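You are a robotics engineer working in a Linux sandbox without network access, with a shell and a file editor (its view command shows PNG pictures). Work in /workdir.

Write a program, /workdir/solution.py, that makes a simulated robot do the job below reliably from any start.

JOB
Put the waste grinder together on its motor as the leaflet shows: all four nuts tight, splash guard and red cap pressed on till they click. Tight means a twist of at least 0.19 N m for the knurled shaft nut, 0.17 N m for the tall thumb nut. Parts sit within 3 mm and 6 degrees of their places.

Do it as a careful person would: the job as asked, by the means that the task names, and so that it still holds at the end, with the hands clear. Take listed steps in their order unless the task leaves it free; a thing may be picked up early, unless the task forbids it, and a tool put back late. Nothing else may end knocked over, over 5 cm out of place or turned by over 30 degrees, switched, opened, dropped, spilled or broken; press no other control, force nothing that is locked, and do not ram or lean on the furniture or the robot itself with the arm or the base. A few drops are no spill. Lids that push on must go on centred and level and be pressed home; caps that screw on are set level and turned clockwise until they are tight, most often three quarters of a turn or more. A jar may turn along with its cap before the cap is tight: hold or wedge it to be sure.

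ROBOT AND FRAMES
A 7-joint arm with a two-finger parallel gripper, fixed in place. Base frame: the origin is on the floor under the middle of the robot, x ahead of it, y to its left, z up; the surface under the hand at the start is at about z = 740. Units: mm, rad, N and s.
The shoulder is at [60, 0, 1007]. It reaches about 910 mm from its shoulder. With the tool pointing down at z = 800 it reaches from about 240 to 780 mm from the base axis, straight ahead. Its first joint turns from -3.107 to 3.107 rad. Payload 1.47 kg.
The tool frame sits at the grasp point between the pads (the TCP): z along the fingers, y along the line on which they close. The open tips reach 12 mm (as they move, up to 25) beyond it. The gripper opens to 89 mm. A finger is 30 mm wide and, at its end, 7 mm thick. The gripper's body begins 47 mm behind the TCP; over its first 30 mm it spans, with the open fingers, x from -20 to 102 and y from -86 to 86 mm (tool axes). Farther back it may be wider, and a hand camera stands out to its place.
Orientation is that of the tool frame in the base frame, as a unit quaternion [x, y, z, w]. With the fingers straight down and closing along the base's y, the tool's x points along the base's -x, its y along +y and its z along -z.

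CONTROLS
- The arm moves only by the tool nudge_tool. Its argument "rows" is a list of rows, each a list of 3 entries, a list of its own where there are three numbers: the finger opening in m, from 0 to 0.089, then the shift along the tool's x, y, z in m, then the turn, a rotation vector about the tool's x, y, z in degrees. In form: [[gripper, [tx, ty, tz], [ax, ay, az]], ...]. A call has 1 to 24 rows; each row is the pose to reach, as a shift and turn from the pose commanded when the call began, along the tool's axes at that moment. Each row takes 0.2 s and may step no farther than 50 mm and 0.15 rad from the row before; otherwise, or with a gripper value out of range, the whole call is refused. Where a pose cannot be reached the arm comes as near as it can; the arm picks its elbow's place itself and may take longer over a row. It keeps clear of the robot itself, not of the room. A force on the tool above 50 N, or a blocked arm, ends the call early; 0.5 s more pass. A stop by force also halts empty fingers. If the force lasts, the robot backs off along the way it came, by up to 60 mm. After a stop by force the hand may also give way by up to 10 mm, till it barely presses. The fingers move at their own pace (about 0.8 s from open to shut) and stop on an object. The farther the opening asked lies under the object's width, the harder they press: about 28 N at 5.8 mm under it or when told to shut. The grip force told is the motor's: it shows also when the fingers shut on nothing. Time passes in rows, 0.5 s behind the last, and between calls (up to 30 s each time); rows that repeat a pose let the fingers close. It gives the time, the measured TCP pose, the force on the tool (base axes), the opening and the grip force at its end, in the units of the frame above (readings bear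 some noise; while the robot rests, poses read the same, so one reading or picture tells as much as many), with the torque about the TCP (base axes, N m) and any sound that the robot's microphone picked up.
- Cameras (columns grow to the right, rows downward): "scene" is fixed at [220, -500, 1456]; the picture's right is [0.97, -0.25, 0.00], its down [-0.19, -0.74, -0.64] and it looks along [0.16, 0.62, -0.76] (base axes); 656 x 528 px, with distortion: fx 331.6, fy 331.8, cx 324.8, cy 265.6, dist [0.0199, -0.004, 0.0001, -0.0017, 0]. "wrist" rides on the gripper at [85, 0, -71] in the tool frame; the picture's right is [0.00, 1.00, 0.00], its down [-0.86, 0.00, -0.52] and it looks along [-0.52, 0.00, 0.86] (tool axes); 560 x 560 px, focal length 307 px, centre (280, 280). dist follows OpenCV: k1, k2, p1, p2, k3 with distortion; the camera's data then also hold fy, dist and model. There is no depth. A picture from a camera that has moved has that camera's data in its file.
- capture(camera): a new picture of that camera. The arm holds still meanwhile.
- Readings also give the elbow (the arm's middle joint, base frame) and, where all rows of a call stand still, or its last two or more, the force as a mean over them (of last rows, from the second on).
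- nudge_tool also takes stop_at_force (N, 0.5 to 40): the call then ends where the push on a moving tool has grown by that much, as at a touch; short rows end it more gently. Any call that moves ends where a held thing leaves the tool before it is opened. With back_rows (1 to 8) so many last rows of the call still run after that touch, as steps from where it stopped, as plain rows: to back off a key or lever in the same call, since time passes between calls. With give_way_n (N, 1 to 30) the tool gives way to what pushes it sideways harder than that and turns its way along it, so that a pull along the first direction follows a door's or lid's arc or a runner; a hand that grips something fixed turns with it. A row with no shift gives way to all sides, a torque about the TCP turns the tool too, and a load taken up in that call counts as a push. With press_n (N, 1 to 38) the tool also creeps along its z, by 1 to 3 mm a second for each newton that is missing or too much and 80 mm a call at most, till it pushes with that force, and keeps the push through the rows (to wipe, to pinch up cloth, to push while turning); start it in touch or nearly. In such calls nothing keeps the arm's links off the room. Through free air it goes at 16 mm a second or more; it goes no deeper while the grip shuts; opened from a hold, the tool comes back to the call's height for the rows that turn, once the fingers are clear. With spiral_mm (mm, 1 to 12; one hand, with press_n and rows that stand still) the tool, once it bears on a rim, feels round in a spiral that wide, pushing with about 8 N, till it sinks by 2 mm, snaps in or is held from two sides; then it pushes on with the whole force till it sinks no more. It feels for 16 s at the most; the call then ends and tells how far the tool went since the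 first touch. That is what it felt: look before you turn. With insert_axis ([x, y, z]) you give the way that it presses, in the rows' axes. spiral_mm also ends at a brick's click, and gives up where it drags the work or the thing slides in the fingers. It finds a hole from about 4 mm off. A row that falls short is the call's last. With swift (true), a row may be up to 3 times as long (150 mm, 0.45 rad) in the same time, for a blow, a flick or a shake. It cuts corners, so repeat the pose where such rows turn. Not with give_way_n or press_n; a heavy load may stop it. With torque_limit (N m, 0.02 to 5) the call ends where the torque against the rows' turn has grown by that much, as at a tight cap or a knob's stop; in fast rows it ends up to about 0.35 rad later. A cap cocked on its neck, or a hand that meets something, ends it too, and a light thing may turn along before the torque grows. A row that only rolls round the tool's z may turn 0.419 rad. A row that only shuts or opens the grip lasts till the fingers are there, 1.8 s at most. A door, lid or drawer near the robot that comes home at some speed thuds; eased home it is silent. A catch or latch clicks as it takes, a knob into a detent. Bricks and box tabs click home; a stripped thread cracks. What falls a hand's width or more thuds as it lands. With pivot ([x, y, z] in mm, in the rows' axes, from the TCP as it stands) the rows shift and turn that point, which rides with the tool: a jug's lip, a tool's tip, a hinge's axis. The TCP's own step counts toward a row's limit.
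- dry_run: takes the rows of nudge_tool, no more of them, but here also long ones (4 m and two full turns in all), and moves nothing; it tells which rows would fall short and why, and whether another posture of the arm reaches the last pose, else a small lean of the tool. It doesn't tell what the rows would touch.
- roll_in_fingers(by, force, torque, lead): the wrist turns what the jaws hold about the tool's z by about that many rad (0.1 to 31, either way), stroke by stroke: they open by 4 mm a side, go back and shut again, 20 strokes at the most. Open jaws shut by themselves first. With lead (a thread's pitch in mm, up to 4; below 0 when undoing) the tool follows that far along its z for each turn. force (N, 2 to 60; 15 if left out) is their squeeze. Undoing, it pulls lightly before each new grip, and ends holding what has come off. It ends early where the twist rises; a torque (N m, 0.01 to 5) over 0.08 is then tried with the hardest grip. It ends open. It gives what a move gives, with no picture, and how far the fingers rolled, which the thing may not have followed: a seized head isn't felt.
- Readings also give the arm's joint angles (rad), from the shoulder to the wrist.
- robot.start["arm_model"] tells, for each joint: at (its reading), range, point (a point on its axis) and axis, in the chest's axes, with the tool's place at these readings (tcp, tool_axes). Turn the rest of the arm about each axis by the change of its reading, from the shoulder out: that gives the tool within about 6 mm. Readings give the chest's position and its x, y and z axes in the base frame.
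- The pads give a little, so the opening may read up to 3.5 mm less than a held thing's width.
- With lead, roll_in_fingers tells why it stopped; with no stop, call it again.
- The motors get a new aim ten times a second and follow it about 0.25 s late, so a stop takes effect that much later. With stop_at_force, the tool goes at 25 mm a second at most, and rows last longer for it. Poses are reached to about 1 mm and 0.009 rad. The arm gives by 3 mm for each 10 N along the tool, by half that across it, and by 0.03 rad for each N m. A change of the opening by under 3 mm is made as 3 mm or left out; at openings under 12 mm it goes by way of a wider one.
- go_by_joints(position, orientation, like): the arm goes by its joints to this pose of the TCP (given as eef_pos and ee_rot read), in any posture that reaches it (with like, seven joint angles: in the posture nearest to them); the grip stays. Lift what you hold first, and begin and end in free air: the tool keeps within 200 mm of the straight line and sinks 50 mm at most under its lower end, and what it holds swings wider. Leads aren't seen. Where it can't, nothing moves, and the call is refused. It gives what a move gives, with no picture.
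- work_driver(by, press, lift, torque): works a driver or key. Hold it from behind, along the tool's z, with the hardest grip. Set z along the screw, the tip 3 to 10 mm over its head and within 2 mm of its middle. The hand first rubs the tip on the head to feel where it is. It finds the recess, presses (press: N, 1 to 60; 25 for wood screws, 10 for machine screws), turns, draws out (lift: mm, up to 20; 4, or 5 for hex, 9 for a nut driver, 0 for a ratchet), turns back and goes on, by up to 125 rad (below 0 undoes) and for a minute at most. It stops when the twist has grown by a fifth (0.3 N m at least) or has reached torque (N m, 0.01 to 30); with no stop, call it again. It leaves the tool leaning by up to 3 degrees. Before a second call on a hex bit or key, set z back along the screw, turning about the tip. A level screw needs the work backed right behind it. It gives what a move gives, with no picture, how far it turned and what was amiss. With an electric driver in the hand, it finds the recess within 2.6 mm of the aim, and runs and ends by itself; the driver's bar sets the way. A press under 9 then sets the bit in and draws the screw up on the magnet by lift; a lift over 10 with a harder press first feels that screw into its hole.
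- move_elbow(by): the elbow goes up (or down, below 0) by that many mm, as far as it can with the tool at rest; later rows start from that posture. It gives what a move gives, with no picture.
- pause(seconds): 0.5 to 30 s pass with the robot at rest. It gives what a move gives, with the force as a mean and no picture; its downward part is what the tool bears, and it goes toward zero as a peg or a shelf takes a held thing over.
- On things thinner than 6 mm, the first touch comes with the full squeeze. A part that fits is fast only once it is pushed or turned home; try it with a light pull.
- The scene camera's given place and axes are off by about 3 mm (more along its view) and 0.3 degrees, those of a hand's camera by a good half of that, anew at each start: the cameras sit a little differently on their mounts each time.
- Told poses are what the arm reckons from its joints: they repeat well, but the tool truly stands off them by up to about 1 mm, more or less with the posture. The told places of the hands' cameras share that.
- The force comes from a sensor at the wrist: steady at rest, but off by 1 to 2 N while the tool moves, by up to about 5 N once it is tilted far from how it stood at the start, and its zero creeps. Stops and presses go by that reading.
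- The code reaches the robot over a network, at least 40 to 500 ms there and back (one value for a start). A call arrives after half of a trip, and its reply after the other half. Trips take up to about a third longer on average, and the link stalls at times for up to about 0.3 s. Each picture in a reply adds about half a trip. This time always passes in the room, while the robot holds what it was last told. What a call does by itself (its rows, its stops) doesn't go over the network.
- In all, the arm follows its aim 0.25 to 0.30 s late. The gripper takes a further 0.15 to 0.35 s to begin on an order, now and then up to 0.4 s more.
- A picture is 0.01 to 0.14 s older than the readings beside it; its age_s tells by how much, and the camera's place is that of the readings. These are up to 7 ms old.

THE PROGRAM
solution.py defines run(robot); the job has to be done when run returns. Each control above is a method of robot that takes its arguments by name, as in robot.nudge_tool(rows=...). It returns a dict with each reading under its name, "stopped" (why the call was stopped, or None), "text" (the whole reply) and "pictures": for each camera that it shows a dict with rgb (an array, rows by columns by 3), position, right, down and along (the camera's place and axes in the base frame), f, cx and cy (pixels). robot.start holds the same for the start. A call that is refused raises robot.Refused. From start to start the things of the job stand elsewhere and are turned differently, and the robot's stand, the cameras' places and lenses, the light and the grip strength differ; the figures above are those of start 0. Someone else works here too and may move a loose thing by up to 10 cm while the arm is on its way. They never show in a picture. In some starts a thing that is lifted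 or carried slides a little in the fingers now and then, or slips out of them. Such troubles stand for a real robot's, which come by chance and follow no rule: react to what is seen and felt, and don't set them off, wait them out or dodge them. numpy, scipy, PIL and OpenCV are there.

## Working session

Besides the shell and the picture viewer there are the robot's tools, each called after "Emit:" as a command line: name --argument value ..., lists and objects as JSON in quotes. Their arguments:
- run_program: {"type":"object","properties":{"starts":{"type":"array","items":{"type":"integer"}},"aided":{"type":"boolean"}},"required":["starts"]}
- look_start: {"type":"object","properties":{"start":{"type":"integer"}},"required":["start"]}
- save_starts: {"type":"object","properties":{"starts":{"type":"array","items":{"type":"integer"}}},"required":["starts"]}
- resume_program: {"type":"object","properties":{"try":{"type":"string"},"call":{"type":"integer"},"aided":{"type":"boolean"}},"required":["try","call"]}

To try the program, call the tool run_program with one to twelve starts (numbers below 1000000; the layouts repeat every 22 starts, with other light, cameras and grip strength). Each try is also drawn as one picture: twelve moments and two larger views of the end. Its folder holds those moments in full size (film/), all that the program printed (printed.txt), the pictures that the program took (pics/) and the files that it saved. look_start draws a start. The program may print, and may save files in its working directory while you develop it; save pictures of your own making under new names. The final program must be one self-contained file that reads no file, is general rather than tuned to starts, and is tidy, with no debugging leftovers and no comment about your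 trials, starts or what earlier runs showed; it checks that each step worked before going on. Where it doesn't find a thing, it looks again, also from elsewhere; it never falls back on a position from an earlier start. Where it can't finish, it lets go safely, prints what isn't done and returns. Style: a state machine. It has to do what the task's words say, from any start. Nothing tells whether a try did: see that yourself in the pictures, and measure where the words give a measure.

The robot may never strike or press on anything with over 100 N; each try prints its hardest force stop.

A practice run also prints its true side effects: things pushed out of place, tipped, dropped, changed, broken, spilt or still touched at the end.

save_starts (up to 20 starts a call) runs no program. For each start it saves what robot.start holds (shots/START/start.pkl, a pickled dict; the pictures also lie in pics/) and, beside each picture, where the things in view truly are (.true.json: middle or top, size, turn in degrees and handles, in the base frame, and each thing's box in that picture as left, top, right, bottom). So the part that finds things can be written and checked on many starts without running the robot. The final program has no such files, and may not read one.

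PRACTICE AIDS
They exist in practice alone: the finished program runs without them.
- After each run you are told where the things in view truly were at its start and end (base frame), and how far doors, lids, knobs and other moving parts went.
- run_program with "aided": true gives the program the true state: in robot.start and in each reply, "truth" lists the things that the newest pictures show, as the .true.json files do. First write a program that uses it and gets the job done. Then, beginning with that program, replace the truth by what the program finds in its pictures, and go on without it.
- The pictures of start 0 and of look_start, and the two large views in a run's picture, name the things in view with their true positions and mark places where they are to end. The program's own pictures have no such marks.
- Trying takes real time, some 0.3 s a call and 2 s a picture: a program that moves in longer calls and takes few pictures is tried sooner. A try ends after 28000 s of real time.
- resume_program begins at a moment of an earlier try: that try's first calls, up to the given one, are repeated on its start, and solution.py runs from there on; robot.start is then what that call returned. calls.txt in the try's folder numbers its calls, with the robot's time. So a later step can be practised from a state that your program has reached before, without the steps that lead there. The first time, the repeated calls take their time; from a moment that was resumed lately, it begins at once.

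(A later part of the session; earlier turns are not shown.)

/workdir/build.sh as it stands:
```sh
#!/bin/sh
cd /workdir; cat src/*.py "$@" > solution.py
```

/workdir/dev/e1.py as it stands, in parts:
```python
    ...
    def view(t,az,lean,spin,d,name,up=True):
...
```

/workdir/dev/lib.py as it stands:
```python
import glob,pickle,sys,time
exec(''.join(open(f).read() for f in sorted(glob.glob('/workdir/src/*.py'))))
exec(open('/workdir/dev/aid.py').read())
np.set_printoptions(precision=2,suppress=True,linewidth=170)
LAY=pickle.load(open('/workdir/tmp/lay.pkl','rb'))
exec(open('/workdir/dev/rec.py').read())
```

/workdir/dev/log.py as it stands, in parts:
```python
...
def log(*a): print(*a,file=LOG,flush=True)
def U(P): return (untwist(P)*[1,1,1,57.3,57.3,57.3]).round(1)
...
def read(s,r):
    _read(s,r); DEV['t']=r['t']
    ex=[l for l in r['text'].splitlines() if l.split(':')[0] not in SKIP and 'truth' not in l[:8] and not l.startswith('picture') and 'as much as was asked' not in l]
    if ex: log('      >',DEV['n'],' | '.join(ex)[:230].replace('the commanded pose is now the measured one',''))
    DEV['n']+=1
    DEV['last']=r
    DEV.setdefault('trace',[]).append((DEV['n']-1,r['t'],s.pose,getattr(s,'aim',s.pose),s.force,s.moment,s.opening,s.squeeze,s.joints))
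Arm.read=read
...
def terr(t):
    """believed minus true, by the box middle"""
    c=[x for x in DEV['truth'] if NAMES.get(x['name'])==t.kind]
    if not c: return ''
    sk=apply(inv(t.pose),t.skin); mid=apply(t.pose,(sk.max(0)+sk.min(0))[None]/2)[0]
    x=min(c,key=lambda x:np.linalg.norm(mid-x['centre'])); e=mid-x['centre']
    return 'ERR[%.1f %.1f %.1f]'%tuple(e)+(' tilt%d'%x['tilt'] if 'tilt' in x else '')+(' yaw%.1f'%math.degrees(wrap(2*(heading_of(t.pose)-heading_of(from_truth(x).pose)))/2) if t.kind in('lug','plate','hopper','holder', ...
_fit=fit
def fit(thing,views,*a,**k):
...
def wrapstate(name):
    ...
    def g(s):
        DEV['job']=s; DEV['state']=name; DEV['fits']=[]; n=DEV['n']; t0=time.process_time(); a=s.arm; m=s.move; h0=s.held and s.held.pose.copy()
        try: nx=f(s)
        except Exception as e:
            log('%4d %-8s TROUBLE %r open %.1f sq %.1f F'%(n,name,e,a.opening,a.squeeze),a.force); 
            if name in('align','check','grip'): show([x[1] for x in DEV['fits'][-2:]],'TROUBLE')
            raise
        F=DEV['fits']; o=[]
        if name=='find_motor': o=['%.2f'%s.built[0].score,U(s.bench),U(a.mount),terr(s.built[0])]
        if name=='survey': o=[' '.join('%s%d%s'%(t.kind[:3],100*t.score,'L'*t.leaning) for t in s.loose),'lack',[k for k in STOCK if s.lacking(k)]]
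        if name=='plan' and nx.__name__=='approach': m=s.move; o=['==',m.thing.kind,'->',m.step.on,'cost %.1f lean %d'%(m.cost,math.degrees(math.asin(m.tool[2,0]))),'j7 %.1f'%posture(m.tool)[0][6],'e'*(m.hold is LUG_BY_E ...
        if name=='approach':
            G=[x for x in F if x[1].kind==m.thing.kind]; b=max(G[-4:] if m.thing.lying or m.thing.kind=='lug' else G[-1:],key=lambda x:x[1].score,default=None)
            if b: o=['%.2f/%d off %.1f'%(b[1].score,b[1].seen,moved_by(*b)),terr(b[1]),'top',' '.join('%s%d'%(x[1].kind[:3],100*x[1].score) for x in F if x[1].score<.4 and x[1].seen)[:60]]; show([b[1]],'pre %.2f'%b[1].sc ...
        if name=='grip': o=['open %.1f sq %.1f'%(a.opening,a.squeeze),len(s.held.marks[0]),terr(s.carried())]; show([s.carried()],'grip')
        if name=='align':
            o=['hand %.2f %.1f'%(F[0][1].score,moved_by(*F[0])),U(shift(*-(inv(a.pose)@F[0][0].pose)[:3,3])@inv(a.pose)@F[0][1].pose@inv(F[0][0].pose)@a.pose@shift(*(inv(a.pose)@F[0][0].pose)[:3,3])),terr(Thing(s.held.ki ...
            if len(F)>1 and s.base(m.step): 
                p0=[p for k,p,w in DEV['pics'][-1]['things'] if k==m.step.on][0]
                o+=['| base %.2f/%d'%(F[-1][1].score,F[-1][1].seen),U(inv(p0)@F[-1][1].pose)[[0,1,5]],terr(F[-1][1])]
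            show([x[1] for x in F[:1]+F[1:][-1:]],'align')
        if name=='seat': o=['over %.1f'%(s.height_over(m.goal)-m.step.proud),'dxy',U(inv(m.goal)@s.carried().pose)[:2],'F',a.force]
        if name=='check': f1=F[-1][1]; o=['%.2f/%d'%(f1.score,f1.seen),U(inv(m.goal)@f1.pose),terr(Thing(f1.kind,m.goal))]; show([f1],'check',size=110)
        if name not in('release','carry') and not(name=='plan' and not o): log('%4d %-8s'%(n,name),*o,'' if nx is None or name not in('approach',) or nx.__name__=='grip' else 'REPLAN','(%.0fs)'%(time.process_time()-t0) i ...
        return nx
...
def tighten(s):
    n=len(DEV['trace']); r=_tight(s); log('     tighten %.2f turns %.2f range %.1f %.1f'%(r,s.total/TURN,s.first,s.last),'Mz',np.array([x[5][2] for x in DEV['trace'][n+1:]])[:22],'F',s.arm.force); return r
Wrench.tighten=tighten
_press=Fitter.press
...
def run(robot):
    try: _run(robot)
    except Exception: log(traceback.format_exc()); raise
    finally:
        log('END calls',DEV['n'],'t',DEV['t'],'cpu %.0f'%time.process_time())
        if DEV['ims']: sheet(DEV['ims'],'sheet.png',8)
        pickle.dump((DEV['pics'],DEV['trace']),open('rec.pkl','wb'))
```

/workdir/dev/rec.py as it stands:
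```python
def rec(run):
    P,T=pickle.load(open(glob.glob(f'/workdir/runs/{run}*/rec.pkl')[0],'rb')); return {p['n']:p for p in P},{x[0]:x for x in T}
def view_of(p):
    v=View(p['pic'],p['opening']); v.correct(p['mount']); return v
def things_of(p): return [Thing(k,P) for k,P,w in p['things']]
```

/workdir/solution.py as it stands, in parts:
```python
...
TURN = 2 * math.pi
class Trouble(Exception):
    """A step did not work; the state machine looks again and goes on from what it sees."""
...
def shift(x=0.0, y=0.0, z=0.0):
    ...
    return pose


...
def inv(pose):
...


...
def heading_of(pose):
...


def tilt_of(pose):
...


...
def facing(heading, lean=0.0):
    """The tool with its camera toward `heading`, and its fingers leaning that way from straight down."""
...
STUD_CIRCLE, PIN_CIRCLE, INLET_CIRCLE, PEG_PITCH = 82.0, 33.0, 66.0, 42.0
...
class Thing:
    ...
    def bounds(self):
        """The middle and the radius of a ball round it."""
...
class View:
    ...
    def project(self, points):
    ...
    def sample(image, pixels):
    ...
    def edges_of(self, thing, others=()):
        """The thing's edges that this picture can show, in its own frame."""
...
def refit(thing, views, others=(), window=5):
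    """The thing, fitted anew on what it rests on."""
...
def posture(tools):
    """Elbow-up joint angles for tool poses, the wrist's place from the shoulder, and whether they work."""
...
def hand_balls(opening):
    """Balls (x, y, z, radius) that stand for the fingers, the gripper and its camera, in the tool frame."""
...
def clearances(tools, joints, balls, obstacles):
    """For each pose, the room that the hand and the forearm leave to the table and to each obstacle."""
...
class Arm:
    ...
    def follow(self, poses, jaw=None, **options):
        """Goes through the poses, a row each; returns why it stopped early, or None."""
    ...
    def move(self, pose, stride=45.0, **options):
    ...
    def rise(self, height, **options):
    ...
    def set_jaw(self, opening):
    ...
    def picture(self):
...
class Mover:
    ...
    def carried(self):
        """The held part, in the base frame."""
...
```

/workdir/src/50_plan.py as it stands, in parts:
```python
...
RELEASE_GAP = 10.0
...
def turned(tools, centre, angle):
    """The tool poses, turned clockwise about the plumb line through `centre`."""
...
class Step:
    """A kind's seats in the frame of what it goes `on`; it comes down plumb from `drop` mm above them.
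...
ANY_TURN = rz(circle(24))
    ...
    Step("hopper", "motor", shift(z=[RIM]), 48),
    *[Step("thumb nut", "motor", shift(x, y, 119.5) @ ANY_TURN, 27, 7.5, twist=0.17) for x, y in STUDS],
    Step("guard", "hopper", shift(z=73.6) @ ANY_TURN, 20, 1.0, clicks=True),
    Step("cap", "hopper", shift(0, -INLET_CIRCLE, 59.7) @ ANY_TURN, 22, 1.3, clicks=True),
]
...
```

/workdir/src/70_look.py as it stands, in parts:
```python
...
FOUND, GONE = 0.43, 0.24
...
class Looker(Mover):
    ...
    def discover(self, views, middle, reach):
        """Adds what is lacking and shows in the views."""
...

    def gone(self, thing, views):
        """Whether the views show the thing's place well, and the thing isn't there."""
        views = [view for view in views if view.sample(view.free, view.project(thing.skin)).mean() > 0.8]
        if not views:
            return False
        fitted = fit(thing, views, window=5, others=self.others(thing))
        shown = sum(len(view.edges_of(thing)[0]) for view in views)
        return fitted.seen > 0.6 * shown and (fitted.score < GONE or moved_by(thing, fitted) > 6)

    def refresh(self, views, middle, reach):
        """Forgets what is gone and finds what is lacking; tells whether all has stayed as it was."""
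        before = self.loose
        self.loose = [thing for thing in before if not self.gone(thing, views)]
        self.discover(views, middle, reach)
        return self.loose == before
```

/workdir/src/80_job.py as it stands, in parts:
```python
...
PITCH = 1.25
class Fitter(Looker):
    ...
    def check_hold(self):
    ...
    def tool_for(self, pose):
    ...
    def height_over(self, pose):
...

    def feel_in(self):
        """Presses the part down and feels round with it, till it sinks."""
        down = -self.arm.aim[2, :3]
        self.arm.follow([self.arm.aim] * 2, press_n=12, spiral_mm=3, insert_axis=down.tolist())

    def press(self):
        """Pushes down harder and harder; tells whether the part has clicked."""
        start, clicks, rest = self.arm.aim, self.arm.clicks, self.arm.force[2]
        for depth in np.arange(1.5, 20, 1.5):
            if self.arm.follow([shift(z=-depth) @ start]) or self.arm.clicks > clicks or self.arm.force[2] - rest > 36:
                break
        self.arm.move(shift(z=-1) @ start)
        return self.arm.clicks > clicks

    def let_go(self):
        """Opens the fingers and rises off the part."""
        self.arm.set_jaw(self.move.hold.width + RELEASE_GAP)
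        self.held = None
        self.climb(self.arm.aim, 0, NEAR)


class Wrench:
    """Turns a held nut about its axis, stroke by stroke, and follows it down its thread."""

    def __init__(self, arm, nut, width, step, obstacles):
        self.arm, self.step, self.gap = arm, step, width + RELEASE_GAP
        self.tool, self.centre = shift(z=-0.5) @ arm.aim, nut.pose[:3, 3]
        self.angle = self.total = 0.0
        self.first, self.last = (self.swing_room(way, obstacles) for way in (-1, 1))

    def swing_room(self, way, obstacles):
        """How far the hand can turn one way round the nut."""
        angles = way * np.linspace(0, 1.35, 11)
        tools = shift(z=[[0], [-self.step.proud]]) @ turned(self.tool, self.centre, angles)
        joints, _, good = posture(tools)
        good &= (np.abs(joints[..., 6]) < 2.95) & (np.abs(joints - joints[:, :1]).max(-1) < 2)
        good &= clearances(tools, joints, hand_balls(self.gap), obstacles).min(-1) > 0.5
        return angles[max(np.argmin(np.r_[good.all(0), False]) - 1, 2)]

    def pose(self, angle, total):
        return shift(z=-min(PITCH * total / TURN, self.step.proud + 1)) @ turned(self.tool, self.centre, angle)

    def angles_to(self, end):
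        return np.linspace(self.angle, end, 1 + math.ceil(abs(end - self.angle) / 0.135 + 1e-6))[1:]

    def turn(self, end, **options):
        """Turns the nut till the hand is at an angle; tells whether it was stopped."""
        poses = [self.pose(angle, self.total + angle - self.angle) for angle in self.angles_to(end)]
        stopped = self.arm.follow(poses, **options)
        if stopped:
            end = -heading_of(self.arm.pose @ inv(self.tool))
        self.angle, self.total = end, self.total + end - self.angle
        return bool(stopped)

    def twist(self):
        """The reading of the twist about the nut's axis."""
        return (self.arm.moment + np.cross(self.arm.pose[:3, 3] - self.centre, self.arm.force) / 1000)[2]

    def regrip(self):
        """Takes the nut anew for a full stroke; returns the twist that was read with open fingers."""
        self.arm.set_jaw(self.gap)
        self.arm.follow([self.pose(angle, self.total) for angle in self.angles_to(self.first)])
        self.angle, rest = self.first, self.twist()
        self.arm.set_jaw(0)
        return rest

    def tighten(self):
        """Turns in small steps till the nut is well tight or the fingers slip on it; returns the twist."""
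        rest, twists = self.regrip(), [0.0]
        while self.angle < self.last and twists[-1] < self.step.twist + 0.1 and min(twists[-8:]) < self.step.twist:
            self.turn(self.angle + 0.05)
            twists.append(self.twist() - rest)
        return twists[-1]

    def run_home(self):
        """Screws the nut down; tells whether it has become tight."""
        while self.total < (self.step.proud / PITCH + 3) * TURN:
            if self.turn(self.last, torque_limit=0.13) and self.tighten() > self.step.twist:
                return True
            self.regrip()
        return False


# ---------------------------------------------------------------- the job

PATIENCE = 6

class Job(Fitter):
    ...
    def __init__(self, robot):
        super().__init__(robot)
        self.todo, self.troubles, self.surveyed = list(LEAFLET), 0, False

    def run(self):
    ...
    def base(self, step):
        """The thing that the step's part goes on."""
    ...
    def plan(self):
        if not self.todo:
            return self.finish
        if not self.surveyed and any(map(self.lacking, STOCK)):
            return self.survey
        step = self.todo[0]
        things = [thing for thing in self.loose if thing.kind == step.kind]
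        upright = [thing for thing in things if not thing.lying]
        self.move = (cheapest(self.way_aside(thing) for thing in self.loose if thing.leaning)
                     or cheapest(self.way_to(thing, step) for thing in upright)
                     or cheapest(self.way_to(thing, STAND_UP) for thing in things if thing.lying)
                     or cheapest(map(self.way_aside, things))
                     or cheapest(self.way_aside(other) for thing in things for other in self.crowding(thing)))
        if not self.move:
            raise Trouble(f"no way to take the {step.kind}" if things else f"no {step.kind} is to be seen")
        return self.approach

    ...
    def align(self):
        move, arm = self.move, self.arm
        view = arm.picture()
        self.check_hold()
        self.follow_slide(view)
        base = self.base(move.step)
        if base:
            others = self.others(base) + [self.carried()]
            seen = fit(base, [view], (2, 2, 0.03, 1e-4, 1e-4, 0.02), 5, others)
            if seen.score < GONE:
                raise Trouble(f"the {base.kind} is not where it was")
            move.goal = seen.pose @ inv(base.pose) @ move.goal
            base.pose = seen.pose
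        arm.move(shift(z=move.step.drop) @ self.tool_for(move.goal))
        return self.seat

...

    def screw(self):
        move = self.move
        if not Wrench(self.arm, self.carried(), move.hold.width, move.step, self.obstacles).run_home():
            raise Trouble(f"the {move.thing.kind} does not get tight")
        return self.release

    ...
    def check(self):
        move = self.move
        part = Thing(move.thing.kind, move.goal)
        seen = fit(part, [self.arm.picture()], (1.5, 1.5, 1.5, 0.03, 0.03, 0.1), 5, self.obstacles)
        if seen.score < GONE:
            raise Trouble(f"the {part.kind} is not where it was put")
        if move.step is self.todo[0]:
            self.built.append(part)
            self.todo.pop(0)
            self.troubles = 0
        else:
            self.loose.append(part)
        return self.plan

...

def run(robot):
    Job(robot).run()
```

View /workdir/tmp/a.png

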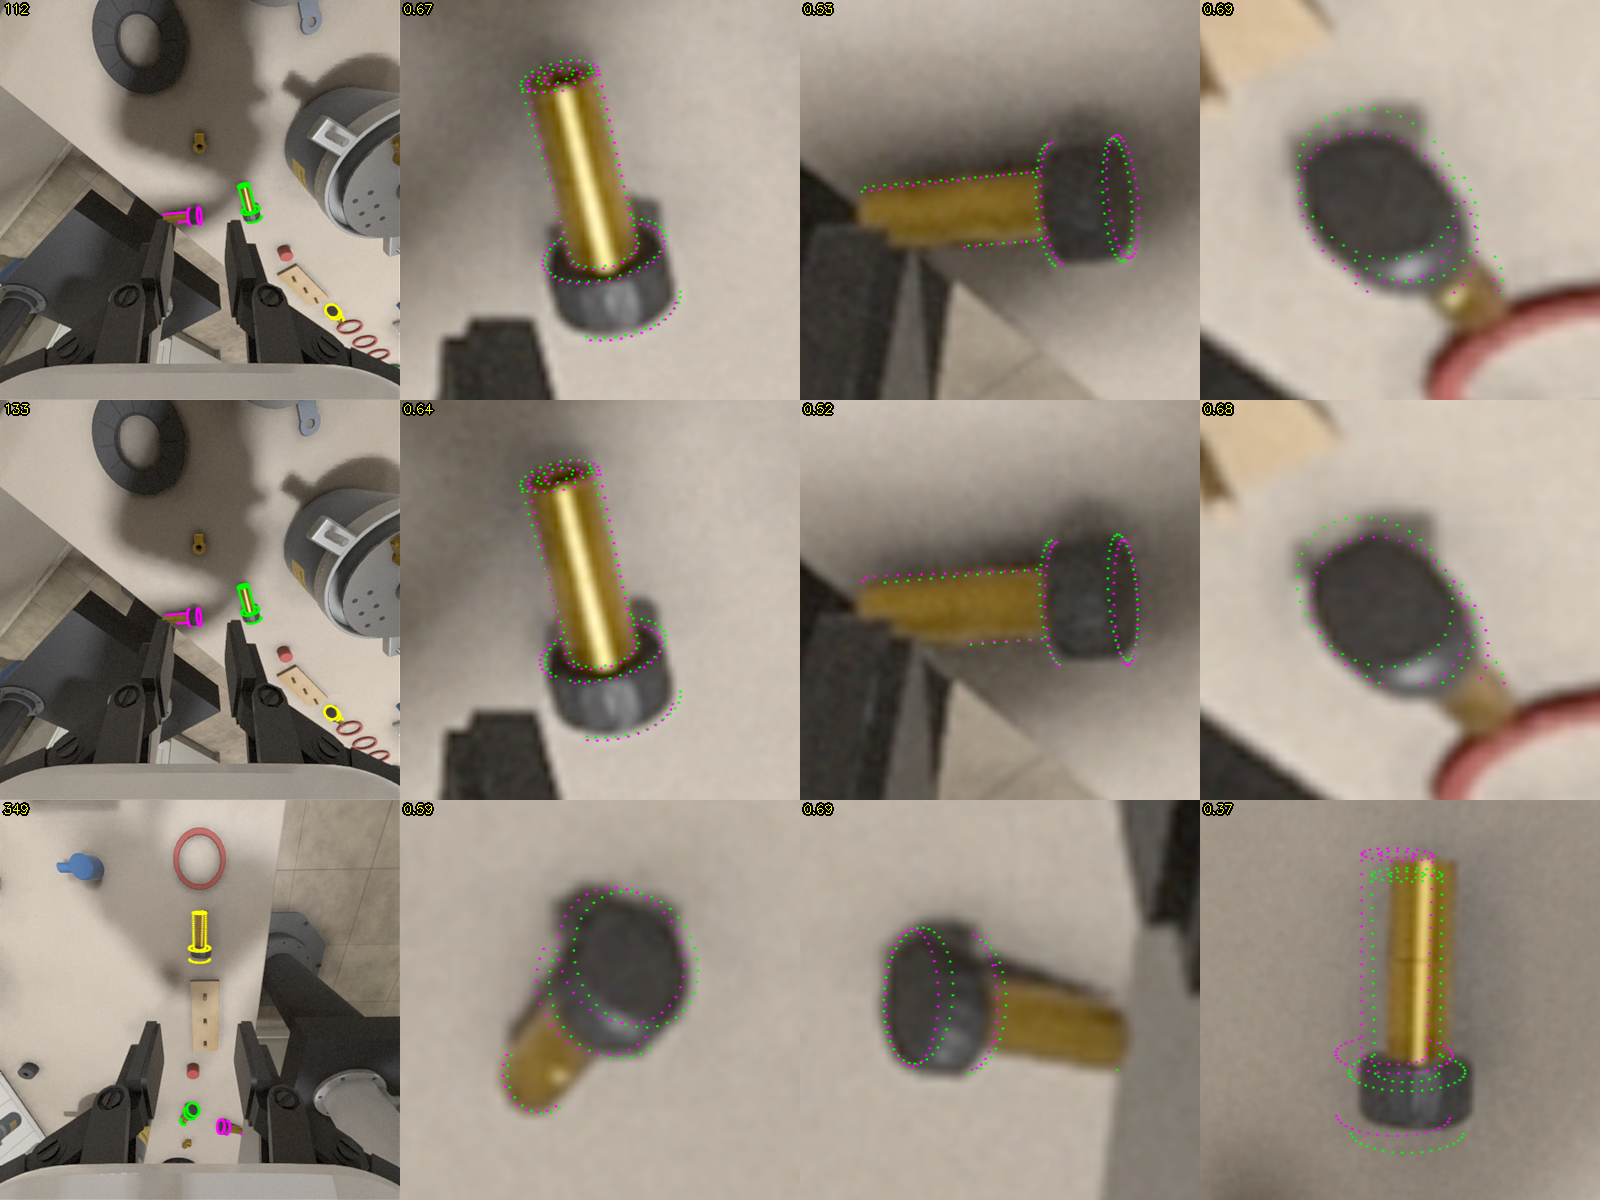

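```bash
cd /workdir; cat > tmp/t21.py <<'E'
exec(open('/workdir/dev/lib.py').read())
P,T=rec(sys.argv[1])
for a in sys.argv[2:]:
    lo,hi=map(int,a.split('-'))
    for n in range(lo,hi+1):
        if n in T: x=T[n]; print(n,x[1],x[2][:3,3].round(1),'aim-pose',(x[3]-x[2])[:3,3].round(1),'F',x[4],'M',x[5],x[6],x[7])
    print()
E
python3 tmp/t21.py 025 103-106 980-983 1305-1318 1583-1586; sed -n '104,106p;1306,1313p' runs/025_start0/calls.txt
```

```text
103 175.3 [494.5  82.9 914.2] aim-pose [-1.   0.2 -0.3] F [0.3 0.  0. ] M [ 0.    0.04 -0.01] 16.1 27.5
104 176.8 [494.5  83.7 900.5] aim-pose [-0.5 -0.9 13.4] F [ 0.7  0.1 -0.1] M [-0.02  0.1  -0.01] 16.1 28.1
105 194.7 [495.6  83.6 889.2] aim-pose [-1.1  0.1 11.3] F [-3.3 -1.7  9.4] M [-0.02  0.18 -0.04] 16.1 28.1
106 196.3 [496.   83.6 889.5] aim-pose [-0.4  0.  -0.3] F [0.  0.4 2. ] M [-0.01  0.09 -0.02] 25.9 0.3

980 1212.2 [491.5  17.1 914. ] aim-pose [1.  0.1 0.4] F [ 0.4 -0.4 -0.2] M [ 0.04  0.05 -0.01] 16.1 28.1
981 1213.8 [491.2  16.  900.8] aim-pose [ 0.   1.  13.6] F [ 0.2 -0.3 -0.3] M [ 0.04  0.02 -0.02] 16.1 27.7
982 1221.2 [490.9  15.3 889.6] aim-pose [ 0.3  0.7 11.2] F [-0.3  0.2  1. ] M [0.07 0.05 0.  ] 16.1 28.8
983 1222.5 [491.   15.2 889.8] aim-pose [-0.1  0.1 -0.2] F [ 0.4 -0.9  0.9] M [ 0.07  0.03 -0.01] 25.9 0.1

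1305 1874.0 [465.3 126.2 954.6] aim-pose [-0.   0.5  0.4] F [ 0.4 -1.1 -1. ] M [ 0.15  0.07 -0.02] 24.7 28.4
1306 1875.5 [465.  125.6 943.6] aim-pose [ 0.6  0.5 11.4] F [ 0.5 -0.7 -0.8] M [ 0.12  0.07 -0.01] 24.7 27.9
1307 1893.2 [462.6 127.7 934.8] aim-pose [ 2.4 -2.1  8.8] F [ 7.  -7.   4.6] M [0.05 0.16 0.  ] 24.7 28.1
1308 1896.0 [463.1 127.7 934.6] aim-pose [-0.5  0.   0.2] F [ 3.1 -7.1  6.6] M [0.06 0.09 0.01] 24.7 28.2
1309 1897.7 [463.1 127.9 934.5] aim-pose [ 0.3  0.2 -0.5] F [ 0.6 -1.2 -0.4] M [ 0.17  0.08 -0.02] 34.8 0.0
1310 1902.4 [458.7 129.5 929.9] aim-pose [ 4.7 -1.4  4.1] F [ 0.5 -1.  -0.6] M [ 0.16  0.07 -0.02] 34.8 0.1
1311 1903.2 [458.7 129.4 929.9] aim-pose [ 4.1 -2.5  4.1] F [ 0.6 -1.1 -0.3] M [ 0.16  0.08 -0.02] 34.8 0.1
1312 1904.7 [458.7 127.4 929.9] aim-pose [ 4.1 -0.6  4.1] F [ 0.4 -5.1  0.3] M [ 0.07  0.09 -0.03] 24.7 27.9
1313 1911.3 [462.7 130.3 929.6] aim-pose [ 0.1 -3.5  4.4] F [ 8.5 -2.5 -0.4] M [ 0.12 -0.09  0.03] 24.7 27.7
1314 1912.2 [463.  129.8 929.5] aim-pose [ 0.3 -1.7  4. ] F [10.5 -2.3 -0.6] M [ 0.09 -0.09  0.04] 24.7 27.7
1315 1913.8 [463.  129.8 929.5] aim-pose [ 0.4 -1.7  4. ] F [ 0.6 -1.2 -0.5] M [ 0.17  0.1  -0.01] 34.3 0.0
1316 1918.5 [458.7 130.2 929.5] aim-pose [ 4.7 -2.1  4. ] F [ 0.7 -1.2 -0.3] M [ 0.18  0.09 -0.02] 34.3 0.0
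1317 1919.3 [458.8 129.8 929.4] aim-pose [ 4.  -2.9  4.1] F [ 0.5 -1.1 -0.4] M [ 0.16  0.07 -0.02] 34.3 0.1
1318 1920.8 [459.  127.6 929.3] aim-pose [ 3.8 -0.8  4.2] F [ 0.3 -4.7  0.4] M [ 0.11  0.06 -0.01] 24.7 27.8

1583 2472.1 [499.9  22.3 975.8] aim-pose [ 1.  -2.8 -0.2] F [ 0.6 -1.5 -1.1] M [ 0.21  0.09 -0.02] 28.1 27.7
1584 2473.9 [499.8  22.2 962.1] aim-pose [-0.2 -0.  13.5] F [ 0.3 -1.2 -0.8] M [ 0.15  0.04 -0.02] 28.1 27.8
1585 2483.5 [498.3  21.2 956. ] aim-pose [1.5 1.  6.1] F [-0.6 -1.1  1.5] M [ 0.14  0.05 -0.01] 28.1 28.0
1586 2485.0 [498.3  21.1 955. ] aim-pose [0.  0.1 1. ] F [ 0.2 -1.2 -0.4] M [ 0.17  0.03 -0.01] 39.1 0.0

104 176.8 s nudge_tool
105 194.7 s nudge_tool
106 196.3 s nudge_tool
1306 1875.5 s nudge_tool
1307 1893.2 s nudge_tool
1308 1896.0 s nudge_tool
1309 1897.7 s nudge_tool
1310 1902.4 s nudge_tool
1311 1903.2 s nudge_tool
1312 1904.7 s nudge_tool
1313 1911.3 s nudge_tool
```

```bash
cd /workdir; python3 - <<'E'
p='src/50_plan.py'; s=open(p).read()
s=s.replace("shift(0, -INLET_CIRCLE, 59.7)","shift(-INLET_CIRCLE, 0, 59.7)")
s=s.replace('''Step("thumb nut", "motor", shift(x, y, 119.5) @ ANY_TURN, 27, 7.5, twist=0.17)''','''Step("thumb nut", "hopper", shift(x, y, 5.5) @ ANY_TURN, 27, 7.5, twist=0.17)''')
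open(p,'w').write(s)

p='src/70_look.py'; s=open(p).read()
a=s.index("    def gone(")
s=s[:a]+'''    def gone(self, thing, views):
        """Whether the views show the thing's place well, and the thing isn't there."""
        views = [view for view in views if view.sample(view.free, view.project(thing.skin)).mean() > 0.8]
        if not views:
            return False
        seen = refit(thing, views, self.others(thing))
        shown = seen.seen > 0.6 * sum(len(view.edges_of(seen)[0]) for view in views)
        return shown and (seen.score < GONE or np.linalg.norm(seen.bounds[0] - thing.bounds[0]) > 9)

    def refresh(self, views, middle, reach):
        """Forgets what is gone and finds what is lacking round a place; tells whether all has stayed as it was."""
        before = self.loose
        self.loose = [thing for thing in before
                      if np.abs(thing.bounds[0] - middle).max() > reach or not self.gone(thing, views)]
        self.discover(views, middle, reach)
        return self.loose == before

    def follow_base(self, base, view):
        """Measures anew what the held part goes on; returns how that has moved."""
        others = self.others(base) + [self.carried()]
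        seen = max((fit(base, [view], (3, 3, 0.03, 1e-4, 1e-4, 0.04), window, others) for window in (4, 12)),
                   key=lambda each: each.score)
        if seen.seen < 60:
            return np.eye(4)
        if seen.score < GONE:
            raise Trouble(f"the {base.kind} is not where it was")
        change = seen.pose @ inv(base.pose)
        for thing in self.built if base.kind in ("motor", "hopper") else [base]:
            thing.pose = change @ thing.pose
        return change
'''
open(p,'w').write(s)

p='src/80_job.py'; s=open(p).read()
a=s.index("    def feel_in("); b=s.index("    def press(")
s=s[:a]+'''    def feel_in(self):
        """Presses the part down and feels round with it, till it sinks."""
        down = -self.arm.aim[2, :3]
        self.arm.follow([self.arm.aim] * 2, press_n=12, spiral_mm=3, insert_axis=down.tolist())

    def lower(self, touch, searches):
        """Lowers the part till it bears at a pose, feeling round where it is held up; tells whether it got there."""
        for _ in range(7):
            before = self.height_over(touch)
            met = self.arm.rise(-before - 5, stop_at_force=5)
            self.check_hold()
            if self.height_over(touch) < 2.5:
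                return bool(met)
            if before - self.height_over(touch) < 1:
                if not searches:
                    break
                searches -= 1
                self.feel_in()
                self.arm.rise(1)
        return False

'''+s[b:]
a=s.index("class Wrench"); b=s.index("# ---------------------------------------------------------------- the job")
s=s[:a]+'''class Wrench:
    """Turns a held nut about its axis, stroke by stroke, and follows it down its thread."""

    def __init__(self, arm, nut, width, step, obstacles):
        self.arm, self.step, self.gap = arm, step, width + RELEASE_GAP
        self.tool, self.centre, self.stride = shift(z=-0.5) @ arm.aim, nut.pose[:3, 3], 0.135
        if tilt_of(self.tool) > math.pi - 0.02:
            self.tool, self.stride = shift(*self.tool[:3, 3]) @ facing(heading_of(self.tool)), 0.39
        self.angle = self.total = 0.0
        self.first, self.last = (self.swing_room(way, obstacles) for way in (-1, 1))
        self.rest_force, self.rest_moment = arm.force, arm.moment

    def swing_room(self, way, obstacles):
        """How far the hand can turn one way round the nut."""
        angles = way * np.linspace(0, 1.35, 11)
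        tools = shift(z=[[0], [-self.step.proud]]) @ turned(self.tool, self.centre, angles)
        joints, _, good = posture(tools)
        good &= (np.abs(joints[..., 6]) < 2.95) & (np.abs(joints - joints[:, :1]).max(-1) < 2)
        good &= clearances(tools, joints, hand_balls(self.gap), obstacles).min(-1) > 0.5
        return angles[max(np.argmin(np.r_[good.all(0), False]) - 1, 2)]

    def pose(self, angle, total):
        return shift(z=-min(PITCH * total / TURN, self.step.proud + 1)) @ turned(self.tool, self.centre, angle)

    def angles_to(self, end):
        return np.linspace(self.angle, end, 1 + math.ceil(abs(end - self.angle) / self.stride + 1e-6))[1:]

    def turn(self, end, **options):
        """Turns the nut till the hand is at an angle; tells whether it was stopped."""
        poses = [self.pose(angle, self.total + angle - self.angle) for angle in self.angles_to(end)]
        stopped = self.arm.follow(poses, **options)
        if stopped:
            end = -heading_of(self.arm.pose @ inv(self.tool))
        self.angle, self.total = end, self.total + end - self.angle
        return bool(stopped)

    def centre_up(self):
        """Shifts the axis of turning toward where the nut pulls the hand."""
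        pull = (self.arm.pose - self.arm.aim)[:3, 3] + 0.15 * (self.arm.force - self.rest_force)
        step = np.clip(0.5 * pull, -1.5, 1.5) * [1, 1, 0]
        self.centre, self.tool = self.centre + step, shift(*step) @ self.tool

    def twist(self):
        """The twist about the nut's axis."""
        lever = (self.arm.pose[:3, 3] - self.centre) / 1000
        return (self.arm.moment - self.rest_moment + np.cross(lever, self.arm.force - self.rest_force))[2]

    def regrip(self):
        """Takes the nut anew for a full stroke."""
        self.arm.follow([self.pose(self.angle, self.total)], jaw=self.gap)
        self.arm.follow([self.pose(angle, self.total) for angle in self.angles_to(self.first)])
        self.angle, self.rest_force, self.rest_moment = self.first, self.arm.force, self.arm.moment
        self.arm.set_jaw(0)
        self.centre_up()

    def tighten(self):
        """Turns in small steps till the nut is well tight or the fingers slip on it; returns the twist."""
        self.regrip()
        twists = [0.0]
        while self.angle < self.last and twists[-1] < self.step.twist + 0.1 and min(twists[-8:]) < self.step.twist:
            self.turn(self.angle + 0.05)
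            twists.append(self.twist())
        return twists[-1]

    def run_home(self):
        """Screws the nut down; tells whether it has become tight."""
        self.arm.move(self.tool)
        while self.total < (self.step.proud / PITCH + 3) * TURN:
            if not self.turn(self.last, torque_limit=0.13):
                self.centre_up()
            elif self.tighten() > self.step.twist:
                return True
            self.regrip()
        return False


'''+s[b:]
a=s.index("        base = self.base(move.step)\n        if base:"); b=s.index("    def screw(")
s=s[:a]+'''        if self.base(move.step):
            move.goal = self.follow_base(self.base(move.step), view) @ move.goal
        arm.move(shift(z=move.step.drop) @ self.tool_for(move.goal))
        return self.seat

    def seat(self):
        step = self.move.step
        if not self.lower(shift(z=step.proud) @ self.move.goal, 2 * (step.on != "table")):
            raise Trouble(f"the {step.kind} does not go onto its seat")
        return self.screw if step.twist else self.push if step.clicks else self.release

'''+s[b:]
s=s.replace('''        if not self.todo:
            return self.finish
''','''        if not self.todo:
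            return self.finish
        self.tries += 1
        if self.tries > PATIENCE:
            return self.give_up
''')
s=s.replace("PATIENCE = 6","PATIENCE = 12")
s=s.replace("self.troubles","self.tries")
s=s.replace("seen = fit(part, [self.arm.picture()], (1.5, 1.5, 1.5, 0.03, 0.03, 0.1), 5, self.obstacles)","seen = fit(part, [self.arm.picture()], (2, 2, 0.03, 1e-4, 1e-4, 0.1), 6, self.obstacles)")
open(p,'w').write(s)

p='dev/log.py'; s=open(p).read()
s=s.replace("    DEV['n']+=1\n    DEV['last']=r","    DEV['n']+=1\n    if DEV['n']>1150: raise SystemExit('cap')\n    DEV['last']=r")
s=s.replace("(' tilt%d'%x['tilt'] if 'tilt' in x else '')","(' tilt%d'%x['tilt'] if x.get('tilt') else '')")
s=s.replace("""o=['over %.1f'""","""o=['n%d'%(DEV['n']-n),'over %.1f'""")
s=s.replace("""'F',s.arm.force); return r
Wrench""","""'F',s.arm.force,'maxF %.0f'%max(np.hypot(*x[4][:2]) for x in DEV['trace'] if x[0]>DEV['n0'])); return r
Wrench""")
s=s.replace("DEV['fits']=[]; n=DEV['n'];","DEV['fits']=[]; n=DEV['n0']=DEV['n'];")
s=s.replace("""                o+=['| base %.2f/%d'%(F[-1][1].score,F[-1][1].seen),U(inv(p0)@F[-1][1].pose)[[0,1,5]],terr(F[-1][1])]""","""                b=max((x[1] for x in F[-2:]),key=lambda x:x.score); o+=['| base %.2f/%d'%(b.score,b.seen),U(inv(p0)@b.pose)[[0,1,5]],terr(b)]""")
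s=s.replace("U(inv(m.goal)@f1.pose),terr","U(inv(m.goal)@f1.pose)[[0,1,5]],terr")
s=s.replace("if name not in('release','carry')","if name not in('release','carry','screw','push')")
s=s.replace("log('END calls',DEV['n'],","log('END',time.strftime('%H:%M:%S'),'calls',DEV['n'],").replace("def run(robot):\n    try","def run(robot):\n    log('BEGIN',time.strftime('%H:%M:%S'))\n    try")
open(p,'w').write(s)
E
./build.sh dev/aid.py dev/log.py; python3 -c "import ast;ast.parse(open('solution.py').read())"
```

```text
(no output)
```

Emit:
run_program --starts '[44,46,47,48]' --aided true

```text
start 44: the program ran to its end; ended at 1345 s after 714 calls; force stops 0; side effects: none; picture: runs/026_start44/film.png
truly, at the start (base frame, mm): shaft seal middle [295.0, 265.0, 744.0], turned -108.0 degrees; shaft spacer middle [276.0, -207.0, 745.0], turned -5.0 degrees; spinning plate middle [449.0, -269.0, 748.0], turned 83.0 degrees; swivel lug middle [370.0, 162.0, 746.0], turned 48.0 degrees; swivel lug middle [423.0, -143.0, 746.0], turned -17.0 degrees; grind ring middle [672.0, -250.0, 760.0], turned 107.0 degrees; grinder hopper middle [560.0, 253.0, 781.0], turned -87.0 degrees; knurled shaft nut middle [632.0, -74.0, 748.0], turned 90.0 degrees; tall thumb nut middle [276.0, 98.0, 750.0], turned -141.0 degrees; tall thumb nut middle [332.0, -300.0, 751.0], turned -174.0 degrees; tall thumb nut middle [363.0, 52.0, 751.0], turned 147.0 degrees; splash guard middle [395.0, 275.0, 748.0], turned 111.0 degrees; inlet cap middle [349.0, -71.0, 749.0], turned 41.0 degrees; grinder motor middle [507.0, 50.0, 814.0], turned -90.0 degrees
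truly, at the end (base frame, mm): spinning plate middle [493.0, 50.0, 870.0], turned 86.0 degrees; swivel lug middle [490.0, 14.0, 870.0], turned -93.0 degrees; swivel lug middle [495.0, 87.0, 870.0], turned 87.0 degrees; grinder hopper middle [500.0, 50.0, 896.0], turned -90.0 degrees; knurled shaft nut middle [493.0, 50.0, 886.0], turned 134.0 degrees; tall thumb nut middle [464.0, -27.0, 888.0], turned 67.0 degrees; tall thumb nut middle [575.0, 49.0, 888.0], turned -64.0 degrees; tall thumb nut middle [466.0, 127.0, 888.0], turned 124.0 degrees; splash guard middle [493.0, 50.0, 935.0], turned 95.0 degrees; inlet cap middle [427.0, 50.0, 923.0], turned 111.0 degrees; grinder motor middle [507.0, 50.0, 814.0], turned -91.0 degrees; nut holder middle [328.0, -174.0, 751.0], turned -90.0 degrees; leaflet middle [776.0, 97.0, 873.0], turned -88.0 degrees
Trouble: stopped while lifting: stopped in row 4: the held thing left the tool; the commanded pose is now the measured one
Trouble: stopped while lifting: stopped in row 4: the held thing left the tool; the commanded pose is now the measured one
The grinder is together.

start 46: the program ran to its end; ended at 1370 s after 789 calls; force stops 0; side effects: none; picture: runs/026_start46/film.png
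truly, at the start (base frame, mm): shaft seal middle [329.0, 266.0, 744.0], turned 47.0 degrees; shaft spacer middle [378.0, 236.0, 745.0], turned -125.0 degrees; spinning plate middle [581.0, 199.0, 748.0], turned 150.0 degrees; swivel lug middle [348.0, 202.0, 746.0], turned -77.0 degrees; swivel lug middle [411.0, 279.0, 746.0], turned 13.0 degrees; grind ring middle [709.0, 285.0, 760.0], turned -128.0 degrees; grinder hopper middle [306.0, 611.0, 781.0], turned 66.0 degrees; knurled shaft nut middle [585.0, 432.0, 748.0], turned -32.0 degrees; tall thumb nut middle [295.0, 352.0, 750.0], turned 171.0 degrees; tall thumb nut middle [529.0, 306.0, 750.0], turned 137.0 degrees; tall thumb nut middle [540.0, 69.0, 750.0], turned -136.0 degrees; splash guard middle [163.0, 462.0, 748.0], turned -77.0 degrees; inlet cap middle [246.0, 406.0, 749.0], turned 34.0 degrees; nut holder middle [462.0, 144.0, 751.0], turned -45.0 degrees; grinder motor middle [430.0, 430.0, 814.0], turned -45.0 degrees; housing seal middle [607.0, 6.0, 743.0], turned -45.0 degrees
truly, at the end (base frame, mm): spinning plate middle [419.0, 419.0, 870.0], turned 131.0 degrees; swivel lug middle [444.0, 391.0, 870.0], turned -45.0 degrees; swivel lug middle [395.0, 447.0, 870.0], turned 131.0 degrees; grinder hopper middle [424.0, 426.0, 896.0], turned -46.0 degrees; knurled shaft nut middle [419.0, 420.0, 886.0], turned 44.0 degrees; tall thumb nut middle [478.0, 477.0, 888.0], turned 25.0 degrees; tall thumb nut middle [345.0, 455.0, 888.0], turned -18.0 degrees; tall thumb nut middle [453.0, 345.0, 888.0], turned 76.0 degrees; splash guard middle [419.0, 420.0, 935.0], turned -108.0 degrees; inlet cap middle [372.0, 374.0, 923.0], turned 3.0 degrees; grinder motor middle [430.0, 430.0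, 814.0], turned -45.0 degrees; nut holder middle [463.0, 144.0, 751.0], turned -45.0 degrees; leaflet middle [656.0, 643.0, 873.0], turned -41.0 degrees
Trouble: the fingers met something by the plate
Trouble: the fingers met something by the plate
Trouble: the fingers met something by the plate
Trouble: the hopper is not where it was
The grinder is together.

start 47: the program ran to its end; ended at 326 s after 217 calls; force stops 0; side effects: none; picture: runs/026_start47/film.png
truly, at the start (base frame, mm): shaft seal middle [310.0, 183.0, 744.0], turned -11.0 degrees; shaft spacer middle [321.0, 279.0, 745.0], turned 95.0 degrees; spinning plate middle [444.0, -57.0, 748.0], turned -91.0 degrees; swivel lug middle [290.0, 379.0, 746.0], turned -95.0 degrees; swivel lug middle [369.0, 199.0, 746.0], turned 8.0 degrees; grind ring middle [608.0, -79.0, 760.0], turned -113.0 degrees; grinder hopper middle [577.0, 396.0, 781.0], turned -78.0 degrees; knurled shaft nut middle [621.0, 33.0, 748.0], turned -59.0 degrees; tall thumb nut middle [328.0, 67.0, 750.0], turned -168.0 degrees; tall thumb nut middle [342.0, -206.0, 750.0], turned 168.0 degrees; tall thumb nut middle [260.0, -202.0, 750.0], turned -99.0 degrees; splash guard middle [379.0, 403.0, 748.0], turned 39.0 degrees; inlet cap middle [363.0, 18.0, 749.0], turned 8.0 degrees; grinder motor middle [507.0, 150.0, 814.0], turned -90.0 degrees
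truly, at the end (base frame, mm): shaft seal middle [493.0, 150.0, 847.0], turned -28.0 degrees; shaft spacer middle [492.0, 150.0, 857.0], turned 64.0 degrees; spinning plate middle [441.0, -53.0, 748.0], turned -89.0 degrees; swivel lug middle [290.0, 379.0, 746.0], turned -95.0 degrees; swivel lug middle [369.0, 199.0, 746.0], turned 8.0 degrees; grind ring middle [608.0, -79.0, 760.0], turned -113.0 degrees; grinder hopper middle [577.0, 396.0, 781.0], turned -78.0 degrees; knurled shaft nut middle [621.0, 33.0, 748.0], turned -59.0 degrees; tall thumb nut middle [328.0, 67.0, 750.0], turned -168.0 degrees; tall thumb nut middle [342.0, -206.0, 750.0], turned 168.0 degrees; tall thumb nut middle [260.0, -202.0, 750.0], turned -99.0 degrees; splash guard middle [379.0, 403.0, 748.0], turned 39.0 degrees; inlet cap middle [363.0, 18.0, 749.0], turned 8.0 degrees; grinder motor middle [507.0, 150.0, 814.0], turned -90.0 degrees; leaflet middle [800.0, 225.0, 873.0], turned -93.0 degrees
Trouble: the fingers met something by the plate
Trouble: the fingers met something by the plate
Trouble: the fingers met something by the plate
Trouble: the fingers met something by the plate
Not done: plate, lug, lug, shaft nut, ring, hopper, thumb nut, thumb nut, thumb nut, guard, cap

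start 48: the program ran to its end; ended at 489 s after 273 calls; force stops 0; side effects: none; picture: runs/026_start48/film.png
truly, at the start (base frame, mm): shaft seal middle [286.0, 419.0, 744.0], turned -50.0 degrees; shaft spacer middle [338.0, 148.0, 745.0], turned -109.0 degrees; spinning plate middle [470.0, 66.0, 748.0], turned 0.0 degrees; swivel lug middle [372.0, 210.0, 746.0], turned -81.0 degrees; swivel lug middle [377.0, 389.0, 746.0], turned 74.0 degrees; grind ring middle [608.0, -37.0, 760.0], turned -105.0 degrees; grinder hopper middle [596.0, 462.0, 781.0], turned 5.0 degrees; knurled shaft nut middle [267.0, 51.0, 748.0], turned 97.0 degrees; tall thumb nut middle [350.0, 289.0, 750.0], turned 28.0 degrees; tall thumb nut middle [374.0, 216.0, 760.0], turned 87.0 degrees; tall thumb nut middle [481.0, -65.0, 751.0], turned -39.0 degrees; splash guard middle [398.0, 486.0, 748.0], turned -62.0 degrees; inlet cap middle [632.0, 192.0, 749.0], turned -29.0 degrees; grinder motor middle [507.0, 250.0, 814.0], turned -90.0 degrees; nut holder middle [328.0, 25.0, 751.0], turned -90.0 degrees
truly, at the end (base frame, mm): spinning plate middle [493.0, 249.0, 870.0], turned 90.0 degrees; swivel lug middle [372.0, 210.0, 746.0], turned -81.0 degrees; grind ring middle [608.0, -37.0, 760.0], turned -105.0 degrees; grinder hopper middle [596.0, 462.0, 781.0], turned 5.0 degrees; knurled shaft nut middle [267.0, 51.0, 748.0], turned 97.0 degrees; tall thumb nut middle [350.0, 289.0, 750.0], turned 28.0 degrees; tall thumb nut middle [605.0, 100.0, 750.0], turned 100.0 degrees; tall thumb nut middle [481.0, -65.0, 751.0], turned -39.0 degrees; splash guard middle [398.0, 486.0, 748.0], turned -62.0 degrees; inlet cap middle [632.0, 192.0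, 749.0], turned -29.0 degrees; grinder motor middle [508.0, 250.0, 814.0], turned -90.0 degrees; leaflet middle [824.0, 285.0, 873.0], turned -93.0 degrees
Trouble: something is in the way over the lug
Trouble: something is in the way over the lug
Trouble: something is in the way over the lug
Trouble: something is in the way over the lug
Trouble: something is in the way over the lug
Not done: lug, shaft nut, ring, hopper, thumb nut, thumb nut, thumb nut, guard, cap
```

```bash
cd /workdir; grep -h 'BEGIN\|END' runs/026*/log.txt; grep -v 'survey\|recover\|BEGIN\|END' runs/026_start44/log.txt | sed 's/stopped in row/row/;s/ top  *$//' | cut -c1-190 | head -64
```

```text
BEGIN 12:23:42
END 13:00:55 calls 715 t 1345.2 cpu 87
BEGIN 12:23:42
END 13:00:51 calls 790 t 1369.8 cpu 93
BEGIN 12:23:41
END 12:30:05 calls 218 t 325.7 cpu 60
BEGIN 12:23:42
END 12:32:41 calls 274 t 488.8 cpu 71
   1 find_motor 0.62 [493.1  50.4 740.   -0.   -0.    0. ] [ 0.4 -0.4  2.1 -0.4  0.1  0.1] ERR[0.9 0.4 0.5] yaw0.0  (5s)
  34 plan     == seal -> motor cost 5.3 lean 0 j7 0.3   
  34 approach 0.67/89 off 2.0 ERR[0.9 1.1 0.5]
  39 grip     open 28.1 sq 7.1 53 ERR[0.8 1.3 -0.5]  
  46 align    hand 0.67 5.2 [-3.6  0.4  3.   0.3  1.7 -0.1] ERR[2.1 0.8 -0.4] | base 0.59/481 [ 0.2 -0.  -0. ] ERR[1.1 0.4 0.5] yaw-0.0  
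  48 seat     n1 over 1.3 dxy [0.6 0.4] F [ 1.8 -0.2 -1.1]  
  51 check    0.71/67 [-0.1 -0.1  0. ] ERR[0.4 0.4 -0.5]  
  52 plan     == spacer -> motor cost 5.9 lean -8 j7 -0.6   
  52 approach 0.52/71 off 1.6 ERR[1.4 -0.0 -0.0] top thu39  
  58 grip     open 21.8 sq 28.3 46 ERR[1.4 0.1 -0.0]  
  65 align    hand 0.67 1.7 [ 1.4  0.3 -0.7  0.2  2.1  0. ] ERR[1.4 0.8 0.2] | base 0.62/535 [-0.2 -0.1  0. ] ERR[0.9 0.3 0.5] yaw0.0  
  67 seat     n1 over 1.1 dxy [ 0.4 -0. ] F [0.2 0.  0.3]  
  70 check    0.77/53 [-0.5 -0.1  0. ] ERR[0.2 0.3 -1.0]  
  71 plan     == plate -> motor cost 4.8 lean 0 j7 -0.5   
  71 approach 0.53/222 off 2.3 ERR[1.1 1.3 0.2] yaw1.1
  77 grip     open 26.1 sq 27.7 134 ERR[0.1 0.6 -0.8] yaw1.1  
  84 align    hand 0.69 0.8 [ 0.4  0.   0.2 -0.4  0.2 -0.4] ERR[-0.1 0.5 -0.3] yaw1.0 | base 0.67/310 [ 0.  -0.2 -0. ] ERR[1.0 0.1 0.5] yaw0.0  
  86 seat     n2 over 1.2 dxy [0.1 0.1] F [ 0.4  0.  -2.6]  
  90 check    0.74/210 [-0.1 -0.4 -1.1] ERR[0.2 0.3 -0.8] yaw1.0  
  91 plan     == lug -> plate cost 7.0 lean 0 j7 -0.1   
  91 approach 0.67/78 off 1.5 ERR[1.0 -0.1 -0.5] yaw-0.1 top thu34  
  97 grip     open 16.0 sq 27.7 39 ERR[1.1 0.2 -0.5] yaw-0.1  
 104 align    hand 0.89 1.0 [-0.9  0.1 -0.3  0.  -0.9 -0.2] ERR[-0.4 1.4 -0.5] yaw-0.2 | base 0.64/142 [ 0.   0.6 -1.1] ERR[-0.3 0.3 -0.8] yaw-0.1  
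 106 seat     n2 over -1.5 dxy [ 0.6 -0.5] F [0.8 0.7 1.1]  
 110 check    0.72/73 [ 0.1 -0.5  0.1] ERR[-0.6 0.4 0.5] yaw-0.1  
 111 plan     == lug -> plate cost 7.1 lean 0 j7 -0.4   
 111 approach 0.72/78 off 1.9 ERR[0.7 0.5 -0.5] yaw-1.6
 117 grip     open 16.0 sq 27.4 37 ERR[1.0 0.3 -0.5] yaw-2.6  
 124 align    hand 0.78 0.6 [-0.3 -0.3  0.   0.2  0.7 -0.3] ERR[0.0 -0.7 -0.5] yaw-2.0 | base 0.67/127 [ 0.  -0.6 -0. ] ERR[0.3 0.4 -0.8] yaw0.8  
 126 seat     n1 over -1.3 dxy [0.3 0.9] F [ 0.6 -0.3  0.6]  
 129 check    0.75/76 [-0.4  0.5  1.9] ERR[-0.5 -0.1 0.5] yaw-2.2  
 130 plan     == shaft nut -> motor cost 4.5 lean 0 j7 0.7   
 130 approach 0.75/67 off 2.2 ERR[0.9 0.2 -0.0]
 136 grip     open 25.4 sq 27.7 42 ERR[1.0 -0.7 -0.0]  
 143 align    hand 0.78 1.5 [-1.5  0.4 -0.1  0.4 -0.5 -0. ] ERR[-0.1 2.1 -2.0] | base 0.67/378 [ 0.2  0.3 -0. ] ERR[1.1 0.4 0.4] yaw-0.0  
 145 seat     n1 over 0.6 dxy [-0.  -0.1] F [-0.3  0.   0.5]  
      > 203 row 7: the torque grew by the amount asked; 
     tighten 0.30 turns 6.28 range -1.4 1.4 Mz [ 0.03 -0.01  0.11  0.17  0.18  0.28  0.26  0.24  0.33] F [-0.2 -0.2  0.1] maxF 3
 216 check    0.76/66 [0.5 0.2 0. ] ERR[0.3 0.5 -0.6]  
 217 plan     == ring -> motor cost 5.9 lean 0 j7 -0.0   
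 217 approach 0.57/239 off 1.3 ERR[0.8 -0.3 -0.0]
 223 grip     open 4.7 sq 27.4 135 ERR[-0.2 0.8 -0.0]  
      > 227 row 4: the held thing left the tool; 
 227 carry    TROUBLE Trouble('stopped while lifting: row 4: the held thing left the tool; the commanded pose is now the measured one') open 0.0 sq 20.5 F [ 0.5  0.2 -1.2]
 248 plan     == ring -> motor cost 5.9 lean 0 j7 -0.0   
 248 approach 0.56/239 off 1.5 ERR[0.9 0.5 -0.0]
 254 grip     open 4.7 sq 27.0 124 ERR[-0.1 0.5 -0.0]  
      > 258 row 4: the held thing left the tool; 
 258 carry    TROUBLE Trouble('stopped while lifting: row 4: the held thing left the tool; the commanded pose is now the measured one') open 0.0 sq 23.1 F [ 0.4  0.2 -0.8]
 279 plan     == ring -> motor cost 5.9 lean 0 j7 -0.0   
 279 approach 0.56/239 off 1.4 ERR[0.3 1.0 -0.0]
 284 grip     open 4.7 sq 26.9 125 ERR[0.4 1.1 -0.0]  
 291 align    hand 0.77 1.7 [-0.8 -0.4  0.5  0.8 -0.4  0. ] ERR[0.4 0.7 0.5] tilt1 | base 0.66/332 [-0.2 -0.1  0. ] ERR[-0.1 0.4 0.4] yaw0.0  
 293 seat     n1 over 1.1 dxy [-0.  -0.6] F [ 0.1  0.1 -2.3]  
 296 check    0.71/173 [ 0.6 -0.6  0. ] ERR[-0.8 0.6 -1.1]  
 297 plan     == hopper -> motor cost 2.3 lean 0 j7 0.2   
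 297 approach 0.69/773 off 1.1 ERR[0.2 1.2 -0.7] yaw0.3
 303 grip     open 80.0 sq 27.9 553 ERR[0.3 0.8 -0.7] yaw0.3  
 310 align    hand 0.79 1.0 [-0.2  0.1  0.8  0.  -0.1 -0.2] ERR[0.0 0.5 -0.6] yaw-0.0 | base 0.64/122 [ 0.2 -0.4  0.3] ERR[0.1 0.0 0.4] yaw0.3  
 312 seat     n1 over 0.5 dxy [1.  0.3] F [-0.3  0.4 -0.2]  
 315 check    0.69/749 [-0.2 -0.4  0.1] ERR[-0.2 1.1 -1.3] yaw0.3  
 316 plan     == thumb nut -> holder cost 7.6 lean 23 j7 1.9   (6s)
 316 approach 0.69/196 off 9.2 ERR[0.7 0.3 0.8] tilt82
 322 grip     open 25.0 sq 28.2 65 ERR[1.1 0.1 0.6] tilt82  
```

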